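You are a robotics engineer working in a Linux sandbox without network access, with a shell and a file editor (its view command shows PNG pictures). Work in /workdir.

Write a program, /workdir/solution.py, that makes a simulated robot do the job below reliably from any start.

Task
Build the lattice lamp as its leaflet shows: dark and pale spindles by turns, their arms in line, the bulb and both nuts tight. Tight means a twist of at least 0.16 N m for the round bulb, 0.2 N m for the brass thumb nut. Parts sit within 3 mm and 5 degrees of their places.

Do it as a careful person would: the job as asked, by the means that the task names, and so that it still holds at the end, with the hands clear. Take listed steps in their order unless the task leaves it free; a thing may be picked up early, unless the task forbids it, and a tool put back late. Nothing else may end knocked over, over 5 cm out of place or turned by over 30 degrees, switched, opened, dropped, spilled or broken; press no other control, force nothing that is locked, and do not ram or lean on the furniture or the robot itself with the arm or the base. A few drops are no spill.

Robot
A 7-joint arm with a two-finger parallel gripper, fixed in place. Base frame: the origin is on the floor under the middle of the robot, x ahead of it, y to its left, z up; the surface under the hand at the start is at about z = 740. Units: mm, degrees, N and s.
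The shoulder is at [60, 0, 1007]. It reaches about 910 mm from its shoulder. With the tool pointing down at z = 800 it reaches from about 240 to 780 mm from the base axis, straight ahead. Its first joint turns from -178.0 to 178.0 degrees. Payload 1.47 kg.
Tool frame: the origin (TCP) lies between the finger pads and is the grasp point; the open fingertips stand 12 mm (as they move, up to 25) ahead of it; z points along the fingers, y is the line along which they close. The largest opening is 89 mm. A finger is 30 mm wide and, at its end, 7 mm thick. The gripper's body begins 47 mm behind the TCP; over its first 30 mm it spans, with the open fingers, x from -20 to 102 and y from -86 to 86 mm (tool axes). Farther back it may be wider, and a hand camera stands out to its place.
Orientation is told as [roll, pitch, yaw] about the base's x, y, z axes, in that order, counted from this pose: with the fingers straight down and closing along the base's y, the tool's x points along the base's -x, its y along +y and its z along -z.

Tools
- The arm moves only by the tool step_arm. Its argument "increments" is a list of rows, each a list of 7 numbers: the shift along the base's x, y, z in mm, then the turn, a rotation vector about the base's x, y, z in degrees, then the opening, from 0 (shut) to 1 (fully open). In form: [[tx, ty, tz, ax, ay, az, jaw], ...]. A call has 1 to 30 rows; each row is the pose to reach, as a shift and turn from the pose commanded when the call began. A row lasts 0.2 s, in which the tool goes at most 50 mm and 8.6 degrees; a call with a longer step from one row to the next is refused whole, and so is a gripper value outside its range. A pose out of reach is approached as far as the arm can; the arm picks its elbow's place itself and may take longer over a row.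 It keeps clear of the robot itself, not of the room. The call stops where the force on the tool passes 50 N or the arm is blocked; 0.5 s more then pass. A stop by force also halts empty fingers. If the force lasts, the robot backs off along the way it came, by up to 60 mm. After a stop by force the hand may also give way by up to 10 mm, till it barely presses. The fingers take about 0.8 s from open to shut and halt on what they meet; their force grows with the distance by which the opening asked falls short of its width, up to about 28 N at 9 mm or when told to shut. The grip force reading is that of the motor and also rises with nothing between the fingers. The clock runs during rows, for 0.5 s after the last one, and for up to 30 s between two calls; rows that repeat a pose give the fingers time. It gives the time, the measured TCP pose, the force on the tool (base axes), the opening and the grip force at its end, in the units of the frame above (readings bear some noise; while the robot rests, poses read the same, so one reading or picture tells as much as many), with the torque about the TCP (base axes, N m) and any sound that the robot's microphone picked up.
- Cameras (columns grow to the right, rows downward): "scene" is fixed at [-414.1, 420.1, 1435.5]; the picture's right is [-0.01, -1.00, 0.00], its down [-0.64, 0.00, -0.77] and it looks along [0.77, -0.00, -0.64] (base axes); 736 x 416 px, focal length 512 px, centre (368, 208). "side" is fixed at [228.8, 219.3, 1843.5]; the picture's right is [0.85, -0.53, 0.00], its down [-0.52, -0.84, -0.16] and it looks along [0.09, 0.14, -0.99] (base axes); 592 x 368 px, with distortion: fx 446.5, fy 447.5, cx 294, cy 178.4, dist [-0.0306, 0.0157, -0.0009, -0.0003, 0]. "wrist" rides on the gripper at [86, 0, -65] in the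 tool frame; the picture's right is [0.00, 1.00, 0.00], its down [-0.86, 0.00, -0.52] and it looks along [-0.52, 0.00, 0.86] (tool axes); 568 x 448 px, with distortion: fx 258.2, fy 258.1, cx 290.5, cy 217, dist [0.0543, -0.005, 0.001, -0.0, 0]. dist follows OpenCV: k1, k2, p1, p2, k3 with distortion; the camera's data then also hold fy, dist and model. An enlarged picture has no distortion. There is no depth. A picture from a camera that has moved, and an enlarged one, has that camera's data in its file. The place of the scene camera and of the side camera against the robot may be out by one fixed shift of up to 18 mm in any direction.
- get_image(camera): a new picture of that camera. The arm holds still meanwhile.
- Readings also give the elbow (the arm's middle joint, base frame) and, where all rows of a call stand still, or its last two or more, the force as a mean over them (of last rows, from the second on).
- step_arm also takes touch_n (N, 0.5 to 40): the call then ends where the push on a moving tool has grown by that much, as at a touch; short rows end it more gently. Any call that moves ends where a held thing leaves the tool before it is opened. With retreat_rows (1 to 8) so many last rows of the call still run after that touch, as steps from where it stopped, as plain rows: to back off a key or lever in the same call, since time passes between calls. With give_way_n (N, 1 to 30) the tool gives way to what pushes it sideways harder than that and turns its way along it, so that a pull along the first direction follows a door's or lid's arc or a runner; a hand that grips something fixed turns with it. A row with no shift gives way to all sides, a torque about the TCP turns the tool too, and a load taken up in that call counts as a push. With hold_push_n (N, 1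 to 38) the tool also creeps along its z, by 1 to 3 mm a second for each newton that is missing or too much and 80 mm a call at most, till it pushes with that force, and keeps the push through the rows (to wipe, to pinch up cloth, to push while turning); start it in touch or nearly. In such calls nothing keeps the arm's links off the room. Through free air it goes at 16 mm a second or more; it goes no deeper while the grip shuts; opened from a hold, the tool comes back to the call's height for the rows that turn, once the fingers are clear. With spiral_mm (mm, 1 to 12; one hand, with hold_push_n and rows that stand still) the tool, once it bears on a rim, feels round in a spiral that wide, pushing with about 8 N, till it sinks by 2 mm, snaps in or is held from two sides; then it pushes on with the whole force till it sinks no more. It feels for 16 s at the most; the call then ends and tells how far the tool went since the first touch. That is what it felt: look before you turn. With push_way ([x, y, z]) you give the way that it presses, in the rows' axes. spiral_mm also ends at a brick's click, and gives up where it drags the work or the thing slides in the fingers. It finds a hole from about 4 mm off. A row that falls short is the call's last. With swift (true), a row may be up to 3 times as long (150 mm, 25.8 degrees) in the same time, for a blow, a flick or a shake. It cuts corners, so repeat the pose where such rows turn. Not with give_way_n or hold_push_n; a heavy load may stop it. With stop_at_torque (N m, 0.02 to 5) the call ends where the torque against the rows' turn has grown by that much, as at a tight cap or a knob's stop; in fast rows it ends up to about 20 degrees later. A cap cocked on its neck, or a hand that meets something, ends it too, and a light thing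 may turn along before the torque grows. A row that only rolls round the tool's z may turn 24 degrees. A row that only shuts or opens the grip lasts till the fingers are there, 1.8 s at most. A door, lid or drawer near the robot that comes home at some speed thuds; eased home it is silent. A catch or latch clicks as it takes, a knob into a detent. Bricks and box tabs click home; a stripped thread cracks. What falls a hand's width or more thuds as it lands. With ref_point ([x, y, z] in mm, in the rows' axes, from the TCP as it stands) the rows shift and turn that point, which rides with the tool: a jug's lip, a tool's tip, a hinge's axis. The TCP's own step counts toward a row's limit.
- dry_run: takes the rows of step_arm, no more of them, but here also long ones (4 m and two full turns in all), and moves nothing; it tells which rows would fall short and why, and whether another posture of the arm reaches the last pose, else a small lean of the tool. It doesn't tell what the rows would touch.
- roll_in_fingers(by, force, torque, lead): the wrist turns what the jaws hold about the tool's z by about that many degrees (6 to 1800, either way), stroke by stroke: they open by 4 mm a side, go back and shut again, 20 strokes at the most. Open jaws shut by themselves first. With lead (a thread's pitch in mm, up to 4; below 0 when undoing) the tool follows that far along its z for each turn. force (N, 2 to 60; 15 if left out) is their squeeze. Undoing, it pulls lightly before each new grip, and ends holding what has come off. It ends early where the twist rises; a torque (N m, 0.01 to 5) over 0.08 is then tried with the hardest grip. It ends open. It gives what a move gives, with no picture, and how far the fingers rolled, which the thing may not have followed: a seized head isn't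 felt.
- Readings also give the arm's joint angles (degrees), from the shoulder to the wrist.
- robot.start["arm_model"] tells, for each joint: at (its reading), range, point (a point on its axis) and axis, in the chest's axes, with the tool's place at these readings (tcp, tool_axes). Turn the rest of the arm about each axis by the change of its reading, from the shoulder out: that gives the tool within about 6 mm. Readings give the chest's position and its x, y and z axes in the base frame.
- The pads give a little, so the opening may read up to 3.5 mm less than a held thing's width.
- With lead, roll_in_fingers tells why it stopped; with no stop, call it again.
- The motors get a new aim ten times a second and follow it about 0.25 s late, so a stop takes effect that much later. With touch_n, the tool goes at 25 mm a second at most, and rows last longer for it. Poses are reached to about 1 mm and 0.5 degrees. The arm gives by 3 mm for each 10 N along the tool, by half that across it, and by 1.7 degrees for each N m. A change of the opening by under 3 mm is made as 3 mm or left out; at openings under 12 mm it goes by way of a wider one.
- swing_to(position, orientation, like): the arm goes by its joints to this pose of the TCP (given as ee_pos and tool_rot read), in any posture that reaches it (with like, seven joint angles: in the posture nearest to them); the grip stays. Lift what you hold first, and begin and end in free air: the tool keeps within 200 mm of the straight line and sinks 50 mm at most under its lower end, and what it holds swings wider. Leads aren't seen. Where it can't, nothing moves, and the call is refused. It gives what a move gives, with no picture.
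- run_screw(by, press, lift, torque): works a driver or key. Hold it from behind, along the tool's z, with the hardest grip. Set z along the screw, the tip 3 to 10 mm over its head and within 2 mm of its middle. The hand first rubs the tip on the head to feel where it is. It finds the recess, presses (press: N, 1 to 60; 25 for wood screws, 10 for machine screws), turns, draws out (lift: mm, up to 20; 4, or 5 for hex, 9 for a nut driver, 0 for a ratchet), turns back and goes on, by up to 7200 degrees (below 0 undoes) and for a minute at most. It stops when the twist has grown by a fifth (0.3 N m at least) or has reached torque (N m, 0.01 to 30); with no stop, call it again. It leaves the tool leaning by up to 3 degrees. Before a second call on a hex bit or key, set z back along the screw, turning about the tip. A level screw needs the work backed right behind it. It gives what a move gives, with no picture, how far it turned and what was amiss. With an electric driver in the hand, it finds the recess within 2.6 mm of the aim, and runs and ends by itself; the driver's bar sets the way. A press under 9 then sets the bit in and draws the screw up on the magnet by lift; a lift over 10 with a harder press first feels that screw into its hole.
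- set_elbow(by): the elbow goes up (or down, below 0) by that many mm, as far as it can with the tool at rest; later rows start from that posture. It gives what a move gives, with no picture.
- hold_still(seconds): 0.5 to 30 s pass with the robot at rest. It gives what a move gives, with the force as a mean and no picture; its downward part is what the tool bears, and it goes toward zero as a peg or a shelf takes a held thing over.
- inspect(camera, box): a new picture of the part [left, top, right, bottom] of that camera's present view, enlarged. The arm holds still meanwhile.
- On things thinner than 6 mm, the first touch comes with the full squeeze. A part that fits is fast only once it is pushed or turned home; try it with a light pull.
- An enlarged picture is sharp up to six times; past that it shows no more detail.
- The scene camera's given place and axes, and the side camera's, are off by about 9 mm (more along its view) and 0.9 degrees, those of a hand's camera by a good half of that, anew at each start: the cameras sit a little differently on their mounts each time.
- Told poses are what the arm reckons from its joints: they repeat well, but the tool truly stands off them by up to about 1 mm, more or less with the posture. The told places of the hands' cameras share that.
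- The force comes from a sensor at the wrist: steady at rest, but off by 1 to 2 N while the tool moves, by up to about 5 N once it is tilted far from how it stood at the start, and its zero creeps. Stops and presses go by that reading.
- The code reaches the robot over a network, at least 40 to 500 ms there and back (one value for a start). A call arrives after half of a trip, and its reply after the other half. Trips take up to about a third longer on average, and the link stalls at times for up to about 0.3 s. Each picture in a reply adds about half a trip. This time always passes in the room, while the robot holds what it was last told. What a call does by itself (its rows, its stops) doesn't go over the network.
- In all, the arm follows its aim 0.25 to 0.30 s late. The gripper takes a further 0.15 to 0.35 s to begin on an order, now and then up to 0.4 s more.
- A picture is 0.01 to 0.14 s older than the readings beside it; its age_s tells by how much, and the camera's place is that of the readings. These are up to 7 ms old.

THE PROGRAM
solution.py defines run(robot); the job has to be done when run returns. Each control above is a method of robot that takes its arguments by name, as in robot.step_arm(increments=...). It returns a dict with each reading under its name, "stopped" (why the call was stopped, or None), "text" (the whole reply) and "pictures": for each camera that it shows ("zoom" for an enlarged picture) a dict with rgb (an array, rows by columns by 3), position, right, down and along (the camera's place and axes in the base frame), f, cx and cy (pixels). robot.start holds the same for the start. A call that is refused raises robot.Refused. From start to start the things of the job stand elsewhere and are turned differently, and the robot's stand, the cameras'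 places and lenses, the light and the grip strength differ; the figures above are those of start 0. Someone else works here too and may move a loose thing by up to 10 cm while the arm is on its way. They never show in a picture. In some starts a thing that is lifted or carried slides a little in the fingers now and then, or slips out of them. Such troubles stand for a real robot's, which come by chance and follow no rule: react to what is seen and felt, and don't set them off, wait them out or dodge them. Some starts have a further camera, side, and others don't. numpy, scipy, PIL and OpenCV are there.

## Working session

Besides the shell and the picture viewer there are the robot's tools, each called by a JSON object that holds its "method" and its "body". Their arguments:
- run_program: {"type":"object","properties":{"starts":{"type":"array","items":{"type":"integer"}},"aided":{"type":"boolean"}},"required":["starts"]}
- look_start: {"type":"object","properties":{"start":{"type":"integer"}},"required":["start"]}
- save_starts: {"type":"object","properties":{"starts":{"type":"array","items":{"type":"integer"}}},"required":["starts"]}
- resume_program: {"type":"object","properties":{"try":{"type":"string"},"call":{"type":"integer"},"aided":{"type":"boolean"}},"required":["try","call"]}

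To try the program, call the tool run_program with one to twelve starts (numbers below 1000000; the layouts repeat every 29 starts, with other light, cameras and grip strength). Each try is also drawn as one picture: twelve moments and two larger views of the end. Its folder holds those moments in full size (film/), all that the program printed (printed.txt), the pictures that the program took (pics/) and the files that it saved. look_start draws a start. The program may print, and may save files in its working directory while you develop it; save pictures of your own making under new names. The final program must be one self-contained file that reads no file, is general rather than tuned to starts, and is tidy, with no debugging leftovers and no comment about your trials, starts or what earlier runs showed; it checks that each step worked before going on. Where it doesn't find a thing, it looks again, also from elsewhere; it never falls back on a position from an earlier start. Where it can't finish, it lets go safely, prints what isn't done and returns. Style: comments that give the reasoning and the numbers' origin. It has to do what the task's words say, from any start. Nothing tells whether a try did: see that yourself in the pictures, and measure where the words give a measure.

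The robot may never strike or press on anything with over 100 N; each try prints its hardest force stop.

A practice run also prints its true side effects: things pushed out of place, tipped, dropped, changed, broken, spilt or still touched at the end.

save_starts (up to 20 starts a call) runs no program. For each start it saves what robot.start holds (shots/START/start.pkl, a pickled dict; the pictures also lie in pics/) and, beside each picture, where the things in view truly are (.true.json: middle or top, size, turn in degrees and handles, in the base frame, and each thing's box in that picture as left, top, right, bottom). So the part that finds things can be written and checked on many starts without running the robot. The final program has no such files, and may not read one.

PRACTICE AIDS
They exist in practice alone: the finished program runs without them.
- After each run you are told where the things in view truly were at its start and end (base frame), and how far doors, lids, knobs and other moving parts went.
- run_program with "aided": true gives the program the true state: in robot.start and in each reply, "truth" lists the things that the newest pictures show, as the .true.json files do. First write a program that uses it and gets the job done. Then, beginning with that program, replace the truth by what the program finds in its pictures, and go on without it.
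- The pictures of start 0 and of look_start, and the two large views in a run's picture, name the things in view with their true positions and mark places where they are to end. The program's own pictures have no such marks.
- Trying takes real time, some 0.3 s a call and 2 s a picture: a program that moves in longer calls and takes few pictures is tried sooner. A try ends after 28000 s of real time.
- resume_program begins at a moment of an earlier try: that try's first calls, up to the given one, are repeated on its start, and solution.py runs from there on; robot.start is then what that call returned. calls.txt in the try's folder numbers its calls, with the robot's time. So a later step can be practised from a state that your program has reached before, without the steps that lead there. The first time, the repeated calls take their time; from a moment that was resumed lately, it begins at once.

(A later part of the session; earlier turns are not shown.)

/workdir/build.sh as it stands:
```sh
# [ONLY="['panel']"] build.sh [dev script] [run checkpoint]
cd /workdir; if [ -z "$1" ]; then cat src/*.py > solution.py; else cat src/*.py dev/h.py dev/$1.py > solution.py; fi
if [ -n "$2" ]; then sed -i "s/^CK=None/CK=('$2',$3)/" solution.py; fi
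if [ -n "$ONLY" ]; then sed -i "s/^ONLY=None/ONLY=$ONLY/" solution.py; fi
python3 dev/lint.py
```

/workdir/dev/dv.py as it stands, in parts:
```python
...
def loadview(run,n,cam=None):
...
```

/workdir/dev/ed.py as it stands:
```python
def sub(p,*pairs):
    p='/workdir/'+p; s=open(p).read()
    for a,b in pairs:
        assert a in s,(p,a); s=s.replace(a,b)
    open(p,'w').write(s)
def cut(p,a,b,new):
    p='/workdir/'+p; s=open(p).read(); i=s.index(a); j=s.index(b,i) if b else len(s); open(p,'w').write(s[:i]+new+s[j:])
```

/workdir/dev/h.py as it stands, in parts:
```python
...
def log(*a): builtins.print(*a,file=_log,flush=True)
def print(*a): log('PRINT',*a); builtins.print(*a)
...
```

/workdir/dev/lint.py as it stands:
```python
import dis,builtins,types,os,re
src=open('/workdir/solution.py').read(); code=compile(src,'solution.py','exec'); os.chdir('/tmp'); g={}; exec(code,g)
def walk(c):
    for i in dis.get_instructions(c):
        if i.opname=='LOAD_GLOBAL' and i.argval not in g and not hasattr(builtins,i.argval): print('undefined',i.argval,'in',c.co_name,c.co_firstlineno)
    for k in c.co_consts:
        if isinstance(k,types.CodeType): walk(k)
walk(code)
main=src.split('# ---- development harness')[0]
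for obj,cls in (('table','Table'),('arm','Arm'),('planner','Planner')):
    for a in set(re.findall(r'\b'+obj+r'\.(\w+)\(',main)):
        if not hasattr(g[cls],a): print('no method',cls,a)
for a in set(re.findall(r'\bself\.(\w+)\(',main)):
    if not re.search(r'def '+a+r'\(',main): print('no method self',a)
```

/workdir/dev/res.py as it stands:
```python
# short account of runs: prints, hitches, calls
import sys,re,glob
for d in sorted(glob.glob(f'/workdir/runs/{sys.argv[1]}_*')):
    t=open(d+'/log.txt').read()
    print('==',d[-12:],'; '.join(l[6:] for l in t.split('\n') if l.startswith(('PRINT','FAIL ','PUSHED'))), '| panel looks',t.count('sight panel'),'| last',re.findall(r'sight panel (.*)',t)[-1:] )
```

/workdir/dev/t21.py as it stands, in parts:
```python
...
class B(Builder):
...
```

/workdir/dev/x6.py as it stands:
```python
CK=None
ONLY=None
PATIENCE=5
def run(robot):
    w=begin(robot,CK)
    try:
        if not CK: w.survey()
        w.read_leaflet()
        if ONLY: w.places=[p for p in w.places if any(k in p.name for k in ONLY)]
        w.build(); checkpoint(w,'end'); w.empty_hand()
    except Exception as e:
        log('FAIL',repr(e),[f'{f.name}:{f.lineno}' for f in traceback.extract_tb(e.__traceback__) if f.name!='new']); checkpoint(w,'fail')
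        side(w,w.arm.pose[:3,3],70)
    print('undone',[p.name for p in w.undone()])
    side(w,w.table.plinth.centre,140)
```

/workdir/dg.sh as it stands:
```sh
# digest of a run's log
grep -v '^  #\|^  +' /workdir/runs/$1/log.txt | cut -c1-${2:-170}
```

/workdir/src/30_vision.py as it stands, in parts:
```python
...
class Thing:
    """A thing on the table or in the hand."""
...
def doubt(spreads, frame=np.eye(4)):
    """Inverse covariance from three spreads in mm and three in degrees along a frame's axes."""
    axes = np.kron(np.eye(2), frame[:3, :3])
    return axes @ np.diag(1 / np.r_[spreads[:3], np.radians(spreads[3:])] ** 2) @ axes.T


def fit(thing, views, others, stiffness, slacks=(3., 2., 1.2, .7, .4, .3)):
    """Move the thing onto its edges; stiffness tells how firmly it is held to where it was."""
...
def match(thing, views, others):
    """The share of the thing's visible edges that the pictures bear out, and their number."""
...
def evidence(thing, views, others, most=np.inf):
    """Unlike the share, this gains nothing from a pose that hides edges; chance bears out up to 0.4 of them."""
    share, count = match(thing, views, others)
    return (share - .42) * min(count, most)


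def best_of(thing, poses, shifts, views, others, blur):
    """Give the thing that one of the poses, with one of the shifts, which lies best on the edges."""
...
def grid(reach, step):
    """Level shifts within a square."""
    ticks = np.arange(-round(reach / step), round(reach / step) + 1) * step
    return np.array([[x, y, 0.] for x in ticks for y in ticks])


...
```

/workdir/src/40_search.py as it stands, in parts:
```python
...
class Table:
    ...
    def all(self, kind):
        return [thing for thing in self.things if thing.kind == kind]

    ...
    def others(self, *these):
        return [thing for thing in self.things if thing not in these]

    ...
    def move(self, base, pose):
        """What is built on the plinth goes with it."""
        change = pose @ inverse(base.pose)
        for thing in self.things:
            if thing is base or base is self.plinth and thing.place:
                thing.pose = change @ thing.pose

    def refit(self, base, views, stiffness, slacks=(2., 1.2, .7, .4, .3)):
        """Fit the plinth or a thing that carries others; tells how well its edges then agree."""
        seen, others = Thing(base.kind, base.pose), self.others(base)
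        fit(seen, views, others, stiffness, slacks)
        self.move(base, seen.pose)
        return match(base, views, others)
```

View /workdir/v/m.png

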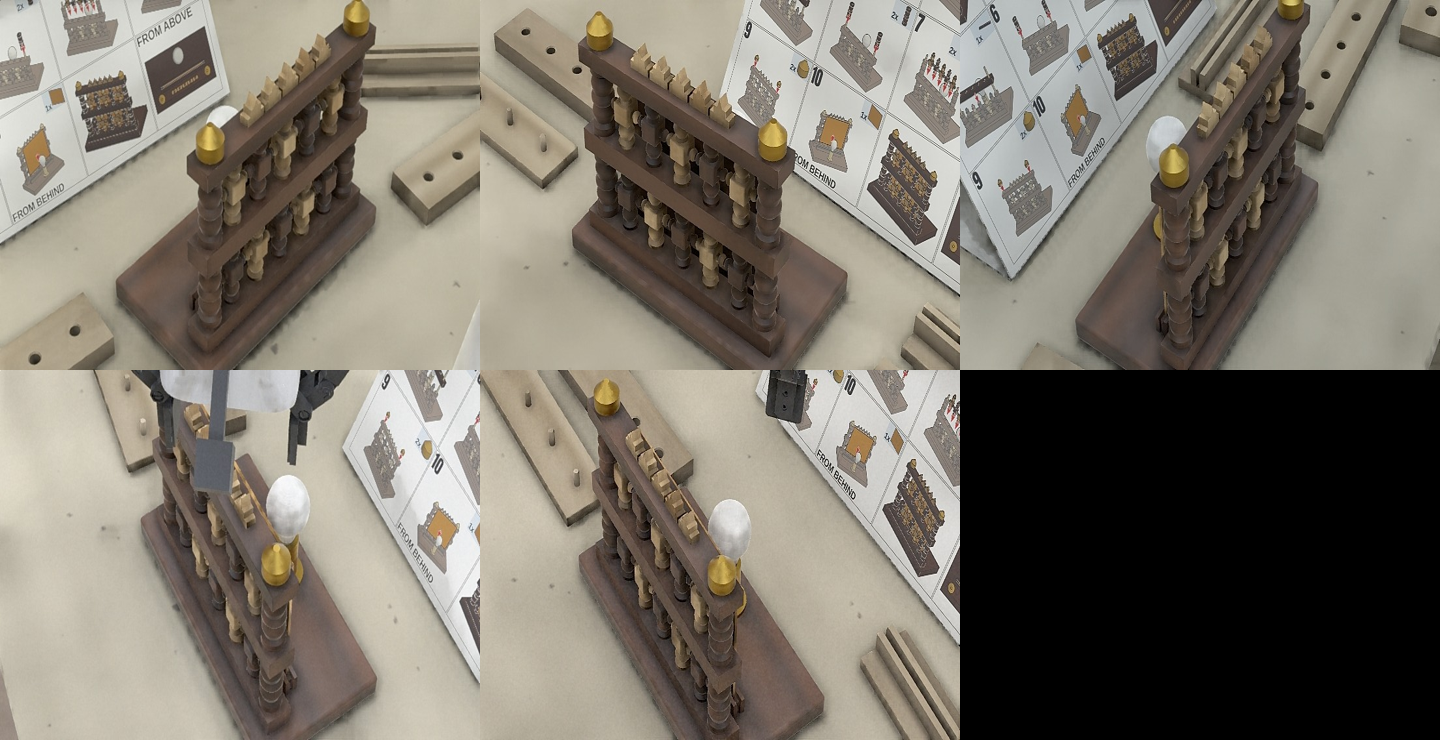

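```bash
cd /workdir; bash dg.sh 037_start34 190 | grep -v '^plan\|^look\|^take\|TRUTH' | awk '/BUILD bulb/{f=1} /BUILD upper left/{exit} f{print}' | cut -c1-130
```

```text
CHECKPOINT 71 BUILD bulb t 81.9
in hand 89 0.90/159 0.90/159 0.91/159 0.89/186 0.90/159 [0.0, -0.0, 0.0, -0.0, -0.0, -0.0]  
refit holder 0.74/80 [0.2, 0.8, -0.0, 0.0, -0.0, 0.0]
lowered [0.3, 0.4, 1.2] calls 5
in hand 115 0.74/277 0.74/277 0.80/281 0.84/280 0.74/277 [0.0, 0.0, -0.0, 0.0, 0.0, 0.0]  
refit plinth 0.68/394 [0.8, 1.2, -0.2, -0.0, -0.0, -0.2]
lowered [-0.3, 0.2, 0.2] calls 4
    TEXT fingers rolled: 360.0 | strokes: 3
    TEXT fingers rolled: 360.0 | strokes: 3
    TEXT fingers rolled: 310.0 | strokes: 4 | stopped: the twist at the wrist rose to the torque asked for
judge 127 bulb True 0.91/217 [0.5, -0.1, 0.3, -0.0, -0.0, 0.0] 
CHECKPOINT 127 BUILD lower left post t 279.2
in hand 145 0.79/357 0.79/357 0.80/357 0.81/356 0.79/357 [0.0, 0.0, -0.0, 0.0, 0.0, -0.0]  
refit plinth 0.83/35 [-1.3, -1.2, 0.2, 0.0, 0.0, 0.1]
lowered [0.3, 0.9, 0.3] calls 6
judge 156 lower left post True 0.92/624 [1.2, -1.7, -0.4, 0.2, 0.1, -0.0] 
CHECKPOINT 156 BUILD lower right post t 325.9
in hand 175 0.80/335 0.80/335 0.82/334 0.82/334 0.80/335 [0.0, 0.0, -0.0, 0.0, -0.0, 0.0]  
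refit plinth 0.78/280 [-0.5, -0.4, 0.1, -0.0, 0.0, 0.4]
lowered [0.4, 1.5, -0.4] calls 6
judge 186 lower right post True 0.88/646 [-0.1, -1.5, 0.8, 0.0, -0.2, -0.0] 
CHECKPOINT 186 BUILD lower spindle 5 t 380.2
in hand 207 0.77/486 0.77/486 0.79/486 0.79/486 0.77/486 [0.0, 0.0, 0.0, 0.0, 0.0, -0.0]  
refit plinth 0.41/186 [0.7, -1.0, 0.1, -0.0, -0.0, -0.1]
lowered [1.5, 3.0, -0.2] calls 10
judge 222 lower spindle 5 True 0.87/560 [0.6, 0.6, -0.1, 0.6, -0.2, -0.2] 
CHECKPOINT 222 BUILD lower spindle 1 t 436.9
in hand 243 0.79/485 0.79/485 0.79/485 0.79/485 0.79/485 [0.0, 0.0, 0.0, -0.0, -0.0, -0.0]  
refit plinth 0.36/185 [-1.2, 0.7, 0.1, 0.0, 0.0, 0.0]
lowered [1.0, 3.4, -0.4] calls 13
judge 261 lower spindle 1 True 0.87/555 [1.1, -0.6, 0.6, 0.4, -0.5, -0.8] 
CHECKPOINT 261 BUILD lower spindle 4 t 493.9
in hand 282 0.76/483 0.76/483 0.79/523 0.79/519 0.76/483 [0.0, 0.0, -0.0, -0.0, 0.0, -0.0]  
refit plinth 0.40/193 [0.2, -0.3, 0.1, -0.0, -0.0, -0.1]
lowered [1.9, 3.0, -0.7] calls 35
judge 322 lower spindle 4 False 0.83/524 [-1.7, 3.0, 2.5, 0.1, -0.4, -0.7] 
PRINT lower spindle 4: the part is not seen to sit right
CHECKPOINT 322 RECOVER lower spindle 4 t 578.8
refit plinth 0.72/3252 [0.8, 0.6, -0.7, 0.0, -0.1, -0.2]
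judge 339 lower spindle 1 True 0.67/848 [-0.2, -0.2, 0.1, 0.4, -0.0, 0.7] 
judge 339 lower spindle 5 True 0.63/843 [0.2, -0.4, 0.0, 0.0, -0.2, 0.6] 
judge 339 lower right post True 0.71/621 [-0.3, -0.5, 0.4, 0.0, 0.0, -0.0] 
judge 339 lower left post True 0.67/622 [0.3, -0.5, 0.3, 0.0, 0.2, -0.0] 
judge 339 lower spindle 4 True 0.67/848 [-0.2, -0.2, 0.0, 0.2, -0.2, -0.0] 
recognise 0s missing {} gone []
  rejected []
CHECKPOINT 358 BUILD lower spindle 3 t 645.7
in hand 379 0.82/479 0.82/479 0.83/478 0.83/479 0.82/479 [0.0, 0.0, -0.0, 0.0, 0.0, 0.0]  
refit plinth 0.27/216 [0.1, 0.4, 0.0, -0.0, -0.0, -0.0]
PRINT lower spindle 3: the place is not where it was
CHECKPOINT 379 RECOVER lower spindle 3 t 681.8
in hand 385 0.84/479 0.84/479 0.85/511 0.85/513 0.84/479 [0.0, 0.0, 0.0, -0.0, -0.0, -0.0]  
refit rack 0.73/58 [0.4, 1.2, 0.0, -0.0, -0.0, 0.1]
lowered [0.6, 0.2, 2.1] calls 4
refit plinth 0.74/3253 [0.1, 0.2, -0.2, -0.0, 0.0, -0.0]
judge 409 lower spindle 4 True 0.68/858 [-0.1, -0.2, 0.1, 0.0, -0.2, -0.1] 
judge 409 lower spindle 1 True 0.67/849 [-0.2, -0.3, 0.2, 0.2, 0.1, 0.5] 
judge 409 lower spindle 5 True 0.67/825 [0.3, -0.3, 0.0, 0.0, -0.2, 0.3] 
judge 409 lower right post True 0.74/622 [-0.2, -0.5, 0.3, 0.0, 0.0, -0.0] 
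judge 409 lower left post True 0.72/626 [0.2, -0.4, 0.4, 0.0, 0.1, -0.0] 
judge 409 lower spindle 3 False 0.16/895 [0.3, -0.3, 5.5, 0.1, -0.6, -2.2] 
recognise 0s missing {} gone []
  rejected []
CHECKPOINT 430 BUILD lower spindle 3 t 774.6
in hand 448 0.81/477 0.81/477 0.82/479 0.82/479 0.81/477 [0.0, 0.0, 0.0, -0.0, -0.0, 0.0]  
refit plinth 0.63/209 [1.4, 1.0, 0.1, 0.0, 0.0, -0.0]
lowered [0.9, 0.2, 0.6] calls 4
judge 457 lower spindle 3 True 0.82/429 [0.0, -0.1, 0.3, -0.3, 0.2, -0.5] 
CHECKPOINT 457 BUILD lower spindle 2 t 814.0
in hand 478 0.74/448 0.74/448 0.76/450 0.76/450 0.74/448 [0.0, 0.0, 0.0, 0.0, -0.0, -0.0]  
refit plinth 0.80/172 [-0.4, 0.9, -0.2, -0.0, -0.0, 0.1]
lowered [0.7, 0.2, 0.3] calls 4
judge 487 lower spindle 2 True 0.80/311 [0.2, -0.0, 0.9, 0.1, 0.8, -0.3] 
judge 500 lower spindle 2 True 0.70/736 [-0.3, 0.3, 0.1, -0.2, 0.3, -0.0] 
judge 500 lower spindle 3 True 0.67/732 [-0.3, -0.2, 0.2, -0.3, 0.2, 0.7] 
judge 500 lower spindle 4 True 0.71/702 [-0.2, -0.4, 0.2, -0.2, 0.3, 0.0] 
judge 500 lower spindle 1 True 0.68/712 [-0.3, -0.2, 0.1, -0.2, 0.4, -0.2] 
judge 500 lower spindle 5 True 0.66/667 [0.2, -0.7, 0.1, -0.2, 0.3, 0.3] 
judge 500 lower right post True 0.74/526 [-0.4, -0.7, 0.6, -0.1, 0.5, -0.0] 
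judge 500 lower left post True 0.73/629 [0.2, -0.2, 0.3, -0.2, 0.3, -0.0] 
CHECKPOINT 500 BUILD middle rail t 888.3
in hand 518 0.73/232 0.73/232 0.82/232 0.82/232 0.73/232 [0.0, 0.0, 0.0, 0.0, -0.0, -0.0]  
refit plinth 0.84/143 [0.4, -1.0, -0.0, -0.0, -0.0, -0.0]
lowered [0.5, 0.1, 0.3] calls 6
judge 529 middle rail True 0.80/365 [-0.3, -0.4, 1.6, -0.3, -0.1, -0.0] 
```

```bash
cd /workdir && cat > dev/t34.py <<'EOF'
# refit of the base: local fit against a searched one
exec(open('/workdir/dev/t21.py').read().split('for run in sys.argv')[0])
for run in sys.argv[1:]:
    d=glob.glob(f'/workdir/runs/*{run}')[-1]; txt=open(d+'/log.txt').read()
    for m in re.finditer(r'(?:in hand|along panel) (\d+) .*\nrefit (\w+ ?r?a?i?l?) ?(\S+) (.*)\n(?:  .*\n)*(.*)',txt):
        n=int(m[1]); v=loadview(run,n); w=B(v); table=w.table; base=min(table.all(m[2].strip()),key=lambda t:np.linalg.norm(t.centre-v.tool[:3,3])); others=table.others(base)
        near,far=Thing(base.kind,base.pose),Thing(base.kind,base.pose); best_of(far,[base.pose],grid(4.,1.),[v],others,.8)
        for t in (near,far): fit(t,[v],others,doubt([1., 1., .3, .05, .05, .2]),(2., 1.2, .7, .4, .3))
        a,b=match(near,[v],others),match(far,[v],others); D=(far.pose-near.pose)[:3,3]
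        if np.linalg.norm(D)>1.2 or a[0]<.5: print(run[-2:],n,base.kind,f'{a[0]:.2f}/{a[1]} {b[0]:.2f}/{b[1]}',D.round(1),m[5][:40],flush=True)
EOF
python3 dev/t34.py 037_start34 037_start32 037_start36 037_start37 037_start58 036_start38 036_start40 036_start45 036_start47
```

```text
34 145 plinth 0.83/35 0.91/35 [-1.5  0.2 -0.2] lowered [0.3, 0.9, 0.3] calls 6
34 207 plinth 0.40/185 0.74/188 [ 2.3  2.7 -0. ] lowered [1.5, 3.0, -0.2] calls 10
34 243 plinth 0.36/185 0.73/183 [ 1.7  2.8 -0.3] lowered [1.0, 3.4, -0.4] calls 13
34 282 plinth 0.40/193 0.76/183 [ 2.2  3.  -0.2] lowered [1.9, 3.0, -0.7] calls 35
34 379 plinth 0.27/214 0.75/208 [ 1.9  1.5 -0. ] PRINT lower spindle 3: the place is not 
34 606 middle rail 0.57/26 0.52/27 [-3.9  3.  -0. ] lowered [0.2, 0.0, 0.4] calls 4
34 726 middle rail 0.58/45 0.71/27 [ 3.3  0.3 -0. ] lowered [0.3, 0.3, 0.2] calls 4
34 823 plinth 0.80/13 0.63/19 [ 4.1 -1.6 -0. ] lowered [-0.0, 0.3, 1.6] calls 3
34 980 plinth 0.72/404 0.77/402 [ 1.2 -0.8  0. ] sight panel [2.0, 0.9, -0.1, -3.2, -0.4,
32 457 middle rail 0.54/22 0.61/19 [-3.4 -3.9 -0. ] lowered [1.0, -0.0, 0.3] calls 4
32 514 middle rail 0.59/41 0.65/40 [ 2.1 -1.   0. ] lowered [0.5, -0.2, 0.3] calls 4
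32 542 middle rail 0.64/40 0.67/37 [ 2.1 -2.   0. ] lowered [0.0, -0.2, 0.1] calls 4
32 676 plinth 0.74/14 0.94/6 [-0.2  3.3  0. ] lowered [0.0, -0.2, 0.8] calls 3
36 516 plinth 0.49/40 0.54/40 [-0.1 -0.4  0. ] lowered [-0.0, 0.1, 0.5] calls 5
36 545 plinth 0.59/38 0.74/36 [ 1.3 -0.7  0. ] lowered [-0.3, -0.1, 0.7] calls 5
36 635 middle rail 0.41/59 0.41/56 [-0.1  0.3  0. ] lowered [0.2, -0.2, 0.2] calls 4
36 664 middle rail 0.50/37 0.67/23 [ 3.3  0.3 -0. ] lowered [0.3, -0.2, 0.4] calls 4
36 793 plinth 0.84/9 0.70/14 [ 0.5  2.  -0.1] lowered [0.0, 0.2, 0.8] calls 3
37 545 middle rail 0.53/41 0.54/41 [ 1.8 -1.2  0. ] lowered [-0.1, -0.2, 0.0] calls 4
37 601 middle rail 0.78/31 0.77/33 [ 1.1 -0.9  0. ] lowered [0.1, 0.3, 0.0] calls 4
37 701 plinth 0.83/7 0.73/11 [ 1.4  1.  -0. ] lowered [-0.1, 0.2, 1.1] calls 3
58 454 middle rail 0.54/29 0.62/29 [-1.2  3.8  0. ] lowered [-0.0, -0.1, 0.3] calls 4
58 511 middle rail 0.67/41 0.70/33 [0. 3. 0.] lowered [-0.3, 0.4, 0.7] calls 4
58 539 middle rail 0.74/35 0.47/49 [3.4 0.6 0.1] lowered [0.5, -0.0, 0.4] calls 4
38 505 middle rail 0.68/37 0.72/24 [ 2.3 -0.5  0. ] lowered [0.6, 0.2, 0.3] calls 4
38 614 middle rail 0.74/34 0.72/34 [ 1.7 -1.3 -0. ] lowered [0.9, -0.4, 0.0] calls 4
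38 643 middle rail 0.82/33 0.81/40 [-1.4  3.1  0. ] lowered [0.4, 0.6, 0.8] calls 4
38 916 plinth 0.66/374 0.71/361 [ 1.5 -1.2  0. ] sight panel [0.2, -0.3, -0.3, -3.7, 0.1,
40 567 middle rail 0.85/57 0.74/69 [-1.3  1.5 -0. ] lowered [0.2, 0.3, 0.4] calls 4
40 680 middle rail 0.52/40 0.61/36 [ 2.  0. -0.] lowered [0.3, -0.5, 0.2] calls 4
40 708 middle rail 0.76/39 0.76/38 [-1.9  2.1 -0. ] lowered [0.6, -0.1, 0.0] calls 4
40 1180 plinth 0.66/384 0.69/381 [ 1.1 -1.   0. ] PUSHED FLAT upper spindle 2 -15.7
45 534 middle rail 0.31/21 0.53/17 [-2.1 -0.   0. ] lowered [0.1, -0.3, 0.4] calls 4
45 598 middle rail 0.69/40 0.73/24 [ 2.6 -3.   0. ] lowered [0.3, -0.5, 0.5] calls 4
45 655 middle rail 0.70/43 0.69/40 [-0.1  4.   0. ] lowered [-0.2, -0.1, 0.3] calls 4
45 936 plinth 0.65/418 0.68/411 [ 0.3 -2.4 -0. ] PRINT panel: an end of the panel is caug
47 546 middle rail 0.66/42 0.60/39 [-2.2 -0.9 -0. ] lowered [-0.3, -0.3, 0.7] calls 4
47 575 middle rail 0.67/44 0.55/37 [ 2.5  0.9 -0. ] lowered [0.4, 0.1, 0.7] calls 4
47 604 middle rail 0.54/47 0.41/42 [-2.   0.9  0. ] lowered [0.6, 0.4, 0.5] calls 4
47 708 plinth 0.00/0 0.00/0 [-4. -4.  0.] lowered [0.7, 0.4, 0.0] calls 6
```

```bash
cd /workdir && cat > /tmp/e4.py <<'EOF'
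exec(open('dev/ed.py').read())
sub('src/40_search.py',
('''        seen, others = Thing(base.kind, base.pose), self.others(base)
        fit(seen, views, others, stiffness, slacks)
        self.move(base, seen.pose)
''','''        near, afield, others = Thing(base.kind, base.pose), Thing(base.kind, base.pose), self.others(base)
        best_of(afield, [base.pose], grid(4., 1.), views, others, .8)
        for seen in (near, afield):
            fit(seen, views, others, stiffness, slacks)
        # A search may gain 20 edge points by chance; one that undoes a wrong fit gains 60.
        self.move(base, (afield if evidence(afield, views, others) > evidence(near, views, others) + 32. else near).pose)
'''))
EOF
python3 /tmp/e4.py; bash dg.sh 037_start32 170 | grep -B4 -A9 'top rail: the part'
```

```text
judge 593 upper left post True 0.70/596 [0.3, 0.2, 0.3, -0.1, 0.1, 0.0] 
CHECKPOINT 593 BUILD top rail t 1206.6
plan top rail cost 1.3 tilt 15 final True take [307.2, -108.7, 771.1, -180.0, 15.0, -92.4] put [482.9, -70.0, 956.1, -180.0, 15.0, -82.1] 0.2s
look 598 top rail 0.08/511 [5.2, -5.1, 0.0, -0.0, 0.0, -0.5] 
PRINT top rail: the part is not where it was
CHECKPOINT 598 RECOVER top rail t 1221.0
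TRUTH []
recognise 1s missing {} gone []
+ top rail 0.37/0.67 [359.5, -99.2, 739.5, -0.0, 0.0, 89.8] 
  rejected []
judge 631 upper spindle 2 True 0.61/704 [-0.2, 0.0, -0.1, 0.1, 0.3, -1.5] 
judge 631 upper spindle 3 True 0.66/680 [-0.6, 0.1, -0.0, 0.1, 0.3, -0.3] 
judge 631 upper spindle 4 True 0.64/661 [-0.1, -0.0, -0.1, -0.1, 0.0, 0.2] 
judge 631 upper spindle 1 True 0.64/659 [-0.6, -0.1, 0.0, -0.1, 0.4, 0.2] 
```

```bash
cd /workdir && grep -n 'afield' src/40_search.py && ls runs | tail -6
```

```text
344:        near, afield, others = Thing(base.kind, base.pose), Thing(base.kind, base.pose), self.others(base)
345:        best_of(afield, [base.pose], grid(4., 1.), views, others, .8)
346:        for seen in (near, afield):
349:        self.move(base, (afield if evidence(afield, views, others) > evidence(near, views, others) + 32. else near).pose)
036_start47
037_start32
037_start34
037_start36
037_start37
037_start58
```

```bash
cd /workdir && sed -i 's/^PATIENCE=5/PATIENCE=7/' dev/x6.py && bash build.sh x6
```

```text
(no output)
```

{"method": "run_program", "body": {"starts": [20,21,22,23,24]}}

```text
start 20: the program ran to its end; ended at 3837 s after 1218 calls; force stops 0; side effects: none; picture: runs/038_start20/film.png
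truly, at the start (base frame, mm): weighted lamp plinth middle [436.0, -216.0, 845.0], turned -86.0 degrees; dark spindle middle [585.0, 270.0, 780.0], turned -12.0 degrees; dark spindle middle [558.0, 140.0, 791.0], turned -92.0 degrees; dark spindle middle [646.0, 95.0, 780.0], turned -125.0 degrees; dark spindle middle [555.0, 44.0, 791.0], turned -92.0 degrees; dark spindle middle [554.0, -4.0, 791.0], turned -92.0 degrees; pale spindle middle [477.0, -421.0, 791.0], turned -92.0 degrees; pale spindle middle [476.0, -469.0, 791.0], turned -92.0 degrees; pale spindle middle [402.0, -500.0, 780.0], turned -86.0 degrees; pale spindle middle [473.0, -565.0, 791.0], turned -92.0 degrees; pale spindle middle [563.0, -632.0, 780.0], turned 159.0 degrees; bored post middle [437.0, 24.0, 783.0], turned 160.0 degrees; bored post middle [631.0, 148.0, 771.0], turned 148.0 degrees; bored post middle [284.0, 114.0, 771.0], turned 120.0 degrees; bored post middle [465.0, 100.0, 783.0], turned -66.0 degrees; middle rail middle [347.0, 105.0, 750.0], turned -96.0 degrees
truly, at the end (base frame, mm): weighted lamp plinth middle [433.0, -215.0, 845.0], turned -85.0 degrees; dark spindle middle [388.0, -183.0, 895.0], turned -85.0 degrees; dark spindle middle [391.0, -219.0, 813.0], turned -85.0 degrees; dark spindle middle [394.0, -254.0, 895.0], turned -85.0 degrees; dark spindle middle [384.0, -147.0, 813.0], turned 95.0 degrees; dark spindle middle [398.0, -290.0, 813.0], turned 95.0 degrees; pale spindle middle [394.0, -255.0, 813.0], turned 95.0 degrees; pale spindle middle [388.0, -183.0, 813.0], turned 95.0 degrees; pale spindle middle [384.0, -147.0, 895.0], turned -85.0 degrees; pale spindle middle [398.0, -290.0, 895.0], turned -85.0 degrees; pale spindle middle [391.0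, -218.0, 895.0], turned -85.0 degrees; bored post middle [401.0, -322.0, 813.0], turned 151.0 degrees; bored post middle [381.0, -116.0, 895.0], turned 161.0 degrees; bored post middle [381.0, -116.0, 813.0], turned 110.0 degrees; bored post middle [400.0, -321.0, 895.0], turned -53.0 degrees; middle rail middle [391.0, -219.0, 854.0], turned -85.0 degrees
right nut: the part is not seen to sit right
right nut: the part is not seen to sit right
right nut: the part is not seen to sit right
right nut: the part is not seen to sit right
right nut: the part is not seen to sit right
right nut: the part is not seen to sit right
panel: an end of the panel is caught
undone []

start 21: the program ran to its end; ended at 2281 s after 1015 calls; force stops 0; side effects: none; picture: runs/038_start21/film.png
truly, at the start (base frame, mm): weighted lamp plinth middle [488.0, -200.0, 845.0], turned -90.0 degrees; dark spindle middle [635.0, 167.0, 780.0], turned 79.0 degrees; dark spindle middle [556.0, 134.0, 791.0], turned -94.0 degrees; dark spindle middle [552.0, 86.0, 791.0], turned -94.0 degrees; dark spindle middle [667.0, 45.0, 780.0], turned 164.0 degrees; dark spindle middle [593.0, -92.0, 780.0], turned 97.0 degrees; pale spindle middle [489.0, -389.0, 791.0], turned -89.0 degrees; pale spindle middle [401.0, -449.0, 780.0], turned -53.0 degrees; pale spindle middle [491.0, -485.0, 791.0], turned -89.0 degrees; pale spindle middle [492.0, -533.0, 791.0], turned -89.0 degrees; pale spindle middle [423.0, -657.0, 780.0], turned 129.0 degrees; bored post middle [439.0, 280.0, 771.0], turned 49.0 degrees; bored post middle [417.0, -20.0, 771.0], turned 69.0 degrees; bored post middle [609.0, -165.0, 771.0], turned 114.0 degrees; bored post middle [363.0, 220.0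, 771.0], turned 79.0 degrees; middle rail middle [318.0, 39.0, 750.0], turned 110.0 degrees
truly, at the end (base frame, mm): weighted lamp plinth middle [487.0, -200.0, 845.0], turned -90.0 degrees; dark spindle middle [445.0, -272.0, 813.0], turned 90.0 degrees; dark spindle middle [445.0, -128.0, 813.0], turned 90.0 degrees; dark spindle middle [445.0, -199.0, 813.0], turned -91.0 degrees; dark spindle middle [445.0, -164.0, 895.0], turned 89.0 degrees; dark spindle middle [445.0, -236.0, 895.0], turned 90.0 degrees; pale spindle middle [445.0, -164.0, 813.0], turned 90.0 degrees; pale spindle middle [445.0, -128.0, 895.0], turned 89.0 degrees; pale spindle middle [445.0, -236.0, 813.0], turned 90.0 degrees; pale spindle middle [445.0, -272.0, 895.0], turned -90.0 degrees; pale spindle middle [445.0, -200.0, 895.0], turned 90.0 degrees; bored post middle [444.0, -97.0, 895.0], turned 54.0 degrees; bored post middle [445.0, -303.0, 813.0], turned 37.0 degrees; bored post middle [445.0, -303.0, 895.0], turned 115.0 degrees; bored post middle [445.0, -97.0, 813.0], turned 33.0 degrees; middle rail middle [445.0, -200.0, 854.0], turned 90.0 degrees
upper spindle 3: the part does not go home
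left nut: the part is not seen to sit right
left nut: the part is not seen to sit right
undone []

start 22: the program ran to its end; ended at 2047 s after 911 calls; force stops 0; side effects: none; picture: runs/038_start22/film.png
truly, at the start (base frame, mm): weighted lamp plinth middle [569.0, 217.0, 845.0], turned 124.0 degrees; dark spindle middle [350.0, 610.0, 780.0], turned -128.0 degrees; dark spindle middle [356.0, 488.0, 791.0], turned -39.0 degrees; dark spindle middle [393.0, 458.0, 791.0], turned -39.0 degrees; dark spindle middle [465.0, 513.0, 780.0], turned 144.0 degrees; dark spindle middle [468.0, 398.0, 791.0], turned -39.0 degrees; pale spindle middle [723.0, 18.0, 791.0], turned -45.0 degrees; pale spindle middle [757.0, -16.0, 791.0], turned -45.0 degrees; pale spindle middle [699.0, -81.0, 780.0], turned -43.0 degrees; pale spindle middle [825.0, -84.0, 791.0], turned -45.0 degrees; pale spindle middle [771.0, -216.0, 780.0], turned -20.0 degrees; bored post middle [202.0, 419.0, 771.0], turned -138.0 degrees; bored post middle [233.0, 340.0, 771.0], turned 136.0 degrees; bored post middle [388.0, 66.0, 771.0], turned 37.0 degrees; bored post middle [177.0, 353.0, 771.0], turned 176.0 degrees; middle rail middle [248.0, 205.0, 750.0], turned -55.0 degrees
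truly, at the end (base frame, mm): weighted lamp plinth middle [568.0, 216.0, 845.0], turned 124.0 degrees; dark spindle middle [584.0, 270.0, 895.0], turned -55.0 degrees; dark spindle middle [564.0, 300.0, 813.0], turned 123.0 degrees; dark spindle middle [623.0, 210.0, 895.0], turned -58.0 degrees; dark spindle middle [643.0, 180.0, 813.0], turned -57.0 degrees; dark spindle middle [604.0, 240.0, 813.0], turned -56.0 degrees; pale spindle middle [623.0, 210.0, 813.0], turned 124.0 degrees; pale spindle middle [644.0, 180.0, 895.0], turned -57.0 degrees; pale spindle middle [583.0, 270.0, 813.0], turned 125.0 degrees; pale spindle middle [604.0, 240.0, 895.0], turned -57.0 degrees; pale spindle middle [564.0, 300.0, 895.0], turned 124.0 degrees; bored post middle [661.0, 154.0, 895.0], turned -130.0 degrees; bored post middle [661.0, 154.0, 813.0], turned 52.0 degrees; bored post middle [546.0, 325.0, 895.0], turned 178.0 degrees; middle rail middle [603.0, 240.0, 854.0], turned -56.0 degrees; crested rail middle [604.0, 240.0, 944.0], turned -56.0 degrees
upper right post: the part is not seen to sit right
undone []

start 23: the program ran to its end; ended at 1830 s after 866 calls; force stops 0; side effects: none; picture: runs/038_start23/film.png
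truly, at the start (base frame, mm): weighted lamp plinth middle [524.0, 256.0, 845.0], turned -43.0 degrees; dark spindle middle [242.0, 588.0, 791.0], turned -43.0 degrees; dark spindle middle [277.0, 555.0, 791.0], turned -43.0 degrees; dark spindle middle [441.0, 564.0, 780.0], turned -15.0 degrees; dark spindle middle [347.0, 489.0, 791.0], turned -43.0 degrees; dark spindle middle [516.0, 448.0, 780.0], turned -41.0 degrees; pale spindle middle [547.0, 58.0, 780.0], turned -35.0 degrees; pale spindle middle [682.0, 52.0, 791.0], turned -41.0 degrees; pale spindle middle [648.0, -17.0, 780.0], turned 171.0 degrees; pale spindle middle [755.0, -11.0, 791.0], turned -41.0 degrees; pale spindle middle [754.0, -153.0, 780.0], turned 122.0 degrees; bored post middle [323.0, 641.0, 771.0], turned -4.0 degrees; bored post middle [187.0, 527.0, 771.0], turned -103.0 degrees; bored post middle [377.0, 586.0, 771.0], turned -123.0 degrees; bored post middle [146.0, 492.0, 771.0], turned 72.0 degrees; middle rail middle [218.0, 340.0, 750.0], turned -58.0 degrees
truly, at the end (base frame, mm): weighted lamp plinth middle [525.0, 257.0, 845.0], turned -43.0 degrees; dark spindle middle [549.0, 177.0, 813.0], turned -43.0 degrees; dark spindle middle [443.0, 275.0, 813.0], turned 137.0 degrees; dark spindle middle [469.0, 250.0, 895.0], turned -43.0 degrees; dark spindle middle [496.0, 226.0, 813.0], turned -43.0 degrees; dark spindle middle [522.0, 201.0, 895.0], turned -42.0 degrees; pale spindle middle [469.0, 250.0, 813.0], turned 137.0 degrees; pale spindle middle [522.0, 201.0, 813.0], turned 137.0 degrees; pale spindle middle [443.0, 275.0, 895.0], turned 138.0 degrees; pale spindle middle [548.0, 177.0, 895.0], turned -42.0 degrees; pale spindle middle [495.0, 226.0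, 895.0], turned 138.0 degrees; bored post middle [571.0, 156.0, 895.0], turned -7.0 degrees; bored post middle [571.0, 155.0, 813.0], turned -161.0 degrees; bored post middle [420.0, 296.0, 895.0], turned -119.0 degrees; bored post middle [421.0, 296.0, 813.0], turned 43.0 degrees; middle rail middle [496.0, 226.0, 854.0], turned -43.0 degrees
upper spindle 4: the place is not where it was
undone []

start 24: the program ran to its end; ended at 2012 s after 926 calls; force stops 0; side effects: none; picture: runs/038_start24/film.png
truly, at the start (base frame, mm): weighted lamp plinth middle [496.0, 288.0, 845.0], turned 48.0 degrees; dark spindle middle [226.0, 644.0, 791.0], turned -45.0 degrees; dark spindle middle [289.0, 667.0, 780.0], turned 39.0 degrees; dark spindle middle [360.0, 603.0, 780.0], turned -51.0 degrees; dark spindle middle [408.0, 564.0, 780.0], turned -138.0 degrees; dark spindle middle [442.0, 486.0, 780.0], turned -48.0 degrees; pale spindle middle [584.0, 178.0, 791.0], turned -53.0 degrees; pale spindle middle [613.0, 140.0, 791.0], turned -53.0 degrees; pale spindle middle [588.0, 40.0, 780.0], turned 118.0 degrees; pale spindle middle [670.0, 63.0, 791.0], turned -53.0 degrees; pale spindle middle [795.0, -11.0, 780.0], turned -157.0 degrees; bored post middle [93.0, 598.0, 771.0], turned 122.0 degrees; bored post middle [183.0, 689.0, 771.0], turned -43.0 degrees; bored post middle [168.0, 524.0, 783.0], turned -24.0 degrees; bored post middle [367.0, 386.0, 751.0], turned -134.0 degrees; middle rail middle [117.0, 437.0, 750.0], turned -70.0 degrees
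truly, at the end (base frame, mm): weighted lamp plinth middle [496.0, 288.0, 845.0], turned 48.0 degrees; dark spindle middle [528.0, 260.0, 813.0], turned -132.0 degrees; dark spindle middle [503.0, 233.0, 895.0], turned 48.0 degrees; dark spindle middle [480.0, 206.0, 813.0], turned 48.0 degrees; dark spindle middle [552.0, 287.0, 895.0], turned -132.0 degrees; dark spindle middle [575.0, 314.0, 813.0], turned -132.0 degrees; pale spindle middle [480.0, 206.0, 895.0], turned 48.0 degrees; pale spindle middle [576.0, 313.0, 895.0], turned 48.0 degrees; pale spindle middle [552.0, 287.0, 813.0], turned -132.0 degrees; pale spindle middle [504.0, 233.0, 813.0], turned -132.0 degrees; pale spindle middle [528.0, 260.0, 895.0], turned -132.0 degrees; bored post middle [459.0, 184.0, 813.0], turned 73.0 degrees; bored post middle [596.0, 337.0, 813.0], turned -100.0 degrees; bored post middle [459.0, 184.0, 895.0], turned 91.0 degrees; bored post middle [596.0, 337.0, 895.0], turned -105.0 degrees; middle rail middle [528.0, 260.0, 854.0], turned 48.0 degrees
lower left post: the part slipped out
undone []
```

```bash
cd /workdir; python3 dev/res.py 038; awk '/BUILD left nut/{f=1} f{print}' runs/038_start20/log.txt | grep -v '^plan\|TRUTH\|rejected\|recognise' | grep 'roll\|TEXT\|judge\|PRINT\|lowered\|in hand\|refit\|CHECK\|STARTED' | sed 's/{.by.: 360.*lead.: 1.25}//' | cut -c1-175 | head -90
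```

```text
== /038_start20 right nut: the part is not seen to sit right; right nut: the part is not seen to sit right; right nut: the part is not seen to sit right; right nut: the part is not seen to sit right; right nut: the part is not seen to sit right; right nut: the part is not seen to sit right; panel: an end of the panel is caught; undone [] | panel looks 3 | last ['[0.3, 0.0, 0.7, 1.5, 0.1, 0.0]']
== /038_start21 upper spindle 3: the part does not go home; left nut: the part is not seen to sit right; left nut: the part is not seen to sit right; undone [] | panel looks 7 | last ['[-0.4, -0.4, 0.2, -0.0, -0.1, -0.0]']
== /038_start22 upper right post: the part is not seen to sit right;  FLAT upper spindle 3 -7.5;  FLAT upper spindle 5 8.1;  FLAT upper spindle 1 -12.6;  FLAT upper spindle 3 -6.6;  FLAT upper spindle 1 -3.7; undone [] | panel looks 3 | last ['[0.1, -0.3, 0.6, -0.0, 0.1, 0.1]']
== /038_start23 upper spindle 4: the place is not where it was; undone [] | panel looks 5 | last ['[-0.8, 0.1, 0.2, 0.0, -0.1, 0.1]']
== /038_start24 lower left post: the part slipped out; undone [] | panel looks 4 | last ['[0.4, -0.6, 0.3, -0.2, -0.0, -0.0]']
CHECKPOINT 641 BUILD left nut t 1105.4
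in hand 658 0.92/213 0.92/213 0.92/212 0.92/212 0.92/213 [0.0, 0.0, 0.0, -0.0, -0.0, -0.0]  
refit plinth 0.64/12 [-0.1, -0.3, -0.0, 0.0, -0.0, 0.0]
lowered [0.1, -0.3, 1.0] calls 3
lowered [0.5, -0.2, 1.0] calls 2
  #665 roll_in_fingers -> [385,-116.5,975.7] F[-0.2,-0.1,-0.2] T[0.02,-0.02,0.01] w38.4  
    TEXT fingers rolled: 360.0 | strokes: 4
  #666 roll_in_fingers -> [383.3,-116.2,974.9] F[0,0.1,0] T[-0.02,0,0.01] w38.4  
    TEXT fingers rolled: 360.0 | strokes: 4
  #667 roll_in_fingers -> [382.3,-116.5,973.5] F[-0.5,0.2,-0.3] T[-0.03,-0.06,0.01] w38.4  
    TEXT fingers rolled: 360.0 | strokes: 4
  #668 roll_in_fingers -> [382.5,-115.3,973] F[-0.6,0.3,-0.1] T[-0.04,-0.09,0.01] w38.4  
    TEXT fingers rolled: 360.0 | strokes: 4
  #669 roll_in_fingers -> [381.4,-115.7,971.9] F[-0.6,0.2,-0.2] T[-0.03,-0.08,0] w38.4  
    TEXT fingers rolled: 360.0 | strokes: 4
  #670 roll_in_fingers -> [381.6,-116.2,971.9] F[-0.5,0.4,-0.3] T[-0.06,-0.07,0.01] w38.4  
    TEXT fingers rolled: 360.0 | strokes: 4
  #671 roll_in_fingers -> [381.4,-115.7,971.9] F[-0.6,0.3,-0.5] T[-0.04,-0.08,0.01] w38.4  the twist at the wrist rose to the torque asked for
    TEXT fingers rolled: 1.0 | strokes: 2 | stopped: the twist at the wrist rose to the torque asked for
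judge 676 left nut True 0.97/310 [-2.4, 0.4, 0.1, 0.0, -0.0, -0.0] 
CHECKPOINT 676 BUILD right nut t 1335.1
in hand 693 0.82/211 0.82/211 0.84/211 0.84/212 0.82/211 [-0.0, 0.0, 0.0, -0.0, 0.0, -0.0]  
refit plinth 0.57/169 [-2.8, 2.9, 0.1, -0.0, 0.0, 0.2]
lowered [0.2, -0.3, 1.8] calls 3
lowered [-0.1, -0.9, 1.8] calls 2
lowered [0.1, -1.0, 1.9] calls 2
lowered [0.3, -0.7, 1.7] calls 2
lowered [0.2, -1.0, 1.8] calls 2
  #709 roll_in_fingers -> [399.7,-320.7,991.5] F[-0.5,0.2,-0.2] T[-0.03,-0.08,0] w0.0  the grip shut on nothing
    TEXT fingers rolled: 270.0 | strokes: 3 | stopped: the grip shut on nothing
judge 714 right nut False 0.96/287 [0.3, -0.6, 0.3, -0.1, 0.0, -0.0] 
PRINT right nut: the part is not seen to sit right
CHECKPOINT 714 RECOVER right nut t 1416.2
refit plinth 0.63/2231 [0.0, -1.1, -0.1, -0.0, 0.0, 0.4]
judge 731 right nut False 0.77/309 [0.4, 0.1, 0.8, -0.0, 0.0, 0.0] 
CHECKPOINT 755 BUILD right nut t 1486.4
  #761 roll_in_fingers -> [400.5,-320.6,969.7] F[-0.1,-0.2,-0.6] T[0.03,-0.01,0] w39.3  
    TEXT fingers rolled: 360.0 | strokes: 4
  #762 roll_in_fingers -> [400.2,-321.2,969.9] F[-0.3,-0.1,-0.3] T[0,-0.04,0] w39.3  
    TEXT fingers rolled: 360.0 | strokes: 4
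  #763 roll_in_fingers -> [400.3,-321.2,970.2] F[-0.1,0.2,0] T[-0.03,0,0] w39.3  
    TEXT fingers rolled: 360.0 | strokes: 4
  #764 roll_in_fingers -> [399.5,-320.2,970.5] F[-0.6,0.4,-0.4] T[-0.06,-0.09,-0.01] w39.3  
    TEXT fingers rolled: 360.0 | strokes: 4
  #765 roll_in_fingers -> [399.5,-321.6,971.2] F[-0.3,0.1,-0.3] T[-0.01,-0.03,0] w39.3  
    TEXT fingers rolled: 360.0 | strokes: 4
  #766 roll_in_fingers -> [399.8,-322,972.3] F[-0.5,0.4,-0.2] T[-0.07,-0.07,0] w39.3  
    TEXT fingers rolled: 360.0 | strokes: 4
  #767 roll_in_fingers -> [400.4,-322,973] F[-0.4,0.4,-0.3] T[-0.07,-0.05,0] w39.3  
    TEXT fingers rolled: 360.0 | strokes: 4
  #768 roll_in_fingers -> [399.4,-321.7,973.3] F[-0.6,0.5,0.4] T[-0.07,-0.08,0] w39.3  
    TEXT fingers rolled: 360.0 | strokes: 4
  #769 roll_in_fingers -> [399.8,-322,974.6] F[-0.4,0.2,-0.2] T[-0.02,-0.05,0] w39.3  
    TEXT fingers rolled: 360.0 | strokes: 4
  #770 roll_in_fingers -> [400.3,-322.8,976.1] F[-0.5,0.2,-0.3] T[-0.03,-0.07,0.01] w39.3  
    TEXT fingers rolled: 360.0 | strokes: 4
  #771 roll_in_fingers -> [400.6,-321.6,976.4] F[0.1,0.4,-0.3] T[-0.06,0.02,0] w39.9  
    TEXT fingers rolled: 360.0 | strokes: 4
judge 776 right nut False 0.94/305 [1.0, -0.5, 1.7, 0.0, 0.0, 0.0] 
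PRINT right nut: the part is not seen to sit right
CHECKPOINT 776 RECOVER right nut t 1817.5
refit plinth 0.67/2196 [0.1, -0.5, -0.1, -0.0, 0.0, 0.2]
judge 793 right nut False 0.77/310 [0.5, 0.3, 0.9, -0.0, 0.0, 0.0] 
CHECKPOINT 815 BUILD right nut t 1886.8
  #821 roll_in_fingers -> [400.7,-321.3,970.3] F[-0.4,0.3,0.1] T[-0.05,-0.07,0] w39.3  
    TEXT fingers rolled: 360.0 | strokes: 4
  #822 roll_in_fingers -> [400.4,-321.2,969.8] F[-0.2,0.2,0.2] T[-0.03,-0.04,0.01] w39.3  
    TEXT fingers rolled: 360.0 | strokes: 4
  #823 roll_in_fingers -> [401.1,-320.4,970.6] F[-0.3,-0.1,0] T[0.01,-0.05,0.01] w39.3  
    TEXT fingers rolled: 360.0 | strokes: 4
  #824 roll_in_fingers -> [400.3,-321.2,971.1] F[0,0.6,0.1] T[-0.09,-0.01,0] w39.3  
    TEXT fingers rolled: 360.0 | strokes: 4
  #825 roll_in_fingers -> [399.7,-320.2,971.6] F[0,0.4,0] T[-0.06,-0.01,0.01] w39.3  
    TEXT fingers rolled: 360.0 | strokes: 4
  #826 roll_in_fingers -> [399.9,-320.6,971.7] F[-0.1,0.5,-0.3] T[-0.08,-0.02,0.01] w39.3  
    TEXT fingers rolled: 360.0 | strokes: 4
  #827 roll_in_fingers -> [400.4,-320.7,972.7] F[-0.2,0.5,-0.3] T[-0.08,-0.04,0.01] w39.9  
    TEXT fingers rolled: 360.0 | strokes: 4
  #828 roll_in_fingers -> [400.2,-320.5,972.5] F[-0.1,0.5,0.2] T[-0.08,-0.02,0.01] w38.9  
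    TEXT fingers rolled: 360.0 | strokes: 4
  #829 roll_in_fingers -> [399.9,-321,972.9] F[-0.2,0.5,-0.1] T[-0.08,-0.04,0] w38.4  
    TEXT fingers rolled: 360.0 | strokes: 4
  #830 roll_in_fingers -> [400,-321.1,974] F[0.2,-0.1,-0.1] T[0.01,0.02,0] w38.4  
    TEXT fingers rolled: 360.0 | strokes: 4
  #831 roll_in_fingers -> [399.9,-320.3,975.1] F[0,0.2,-0.3] T[-0.04,0,0] w38.4  
    TEXT fingers rolled: 360.0 | strokes: 4
judge 836 right nut False 0.94/307 [-1.0, -0.7, 1.9, 0.0, 0.0, -0.0] 
PRINT right nut: the part is not seen to sit right
CHECKPOINT 836 RECOVER right nut t 2220.2
refit plinth 0.68/2147 [0.0, -0.4, 0.0, 0.0, 0.0, 0.1]
```

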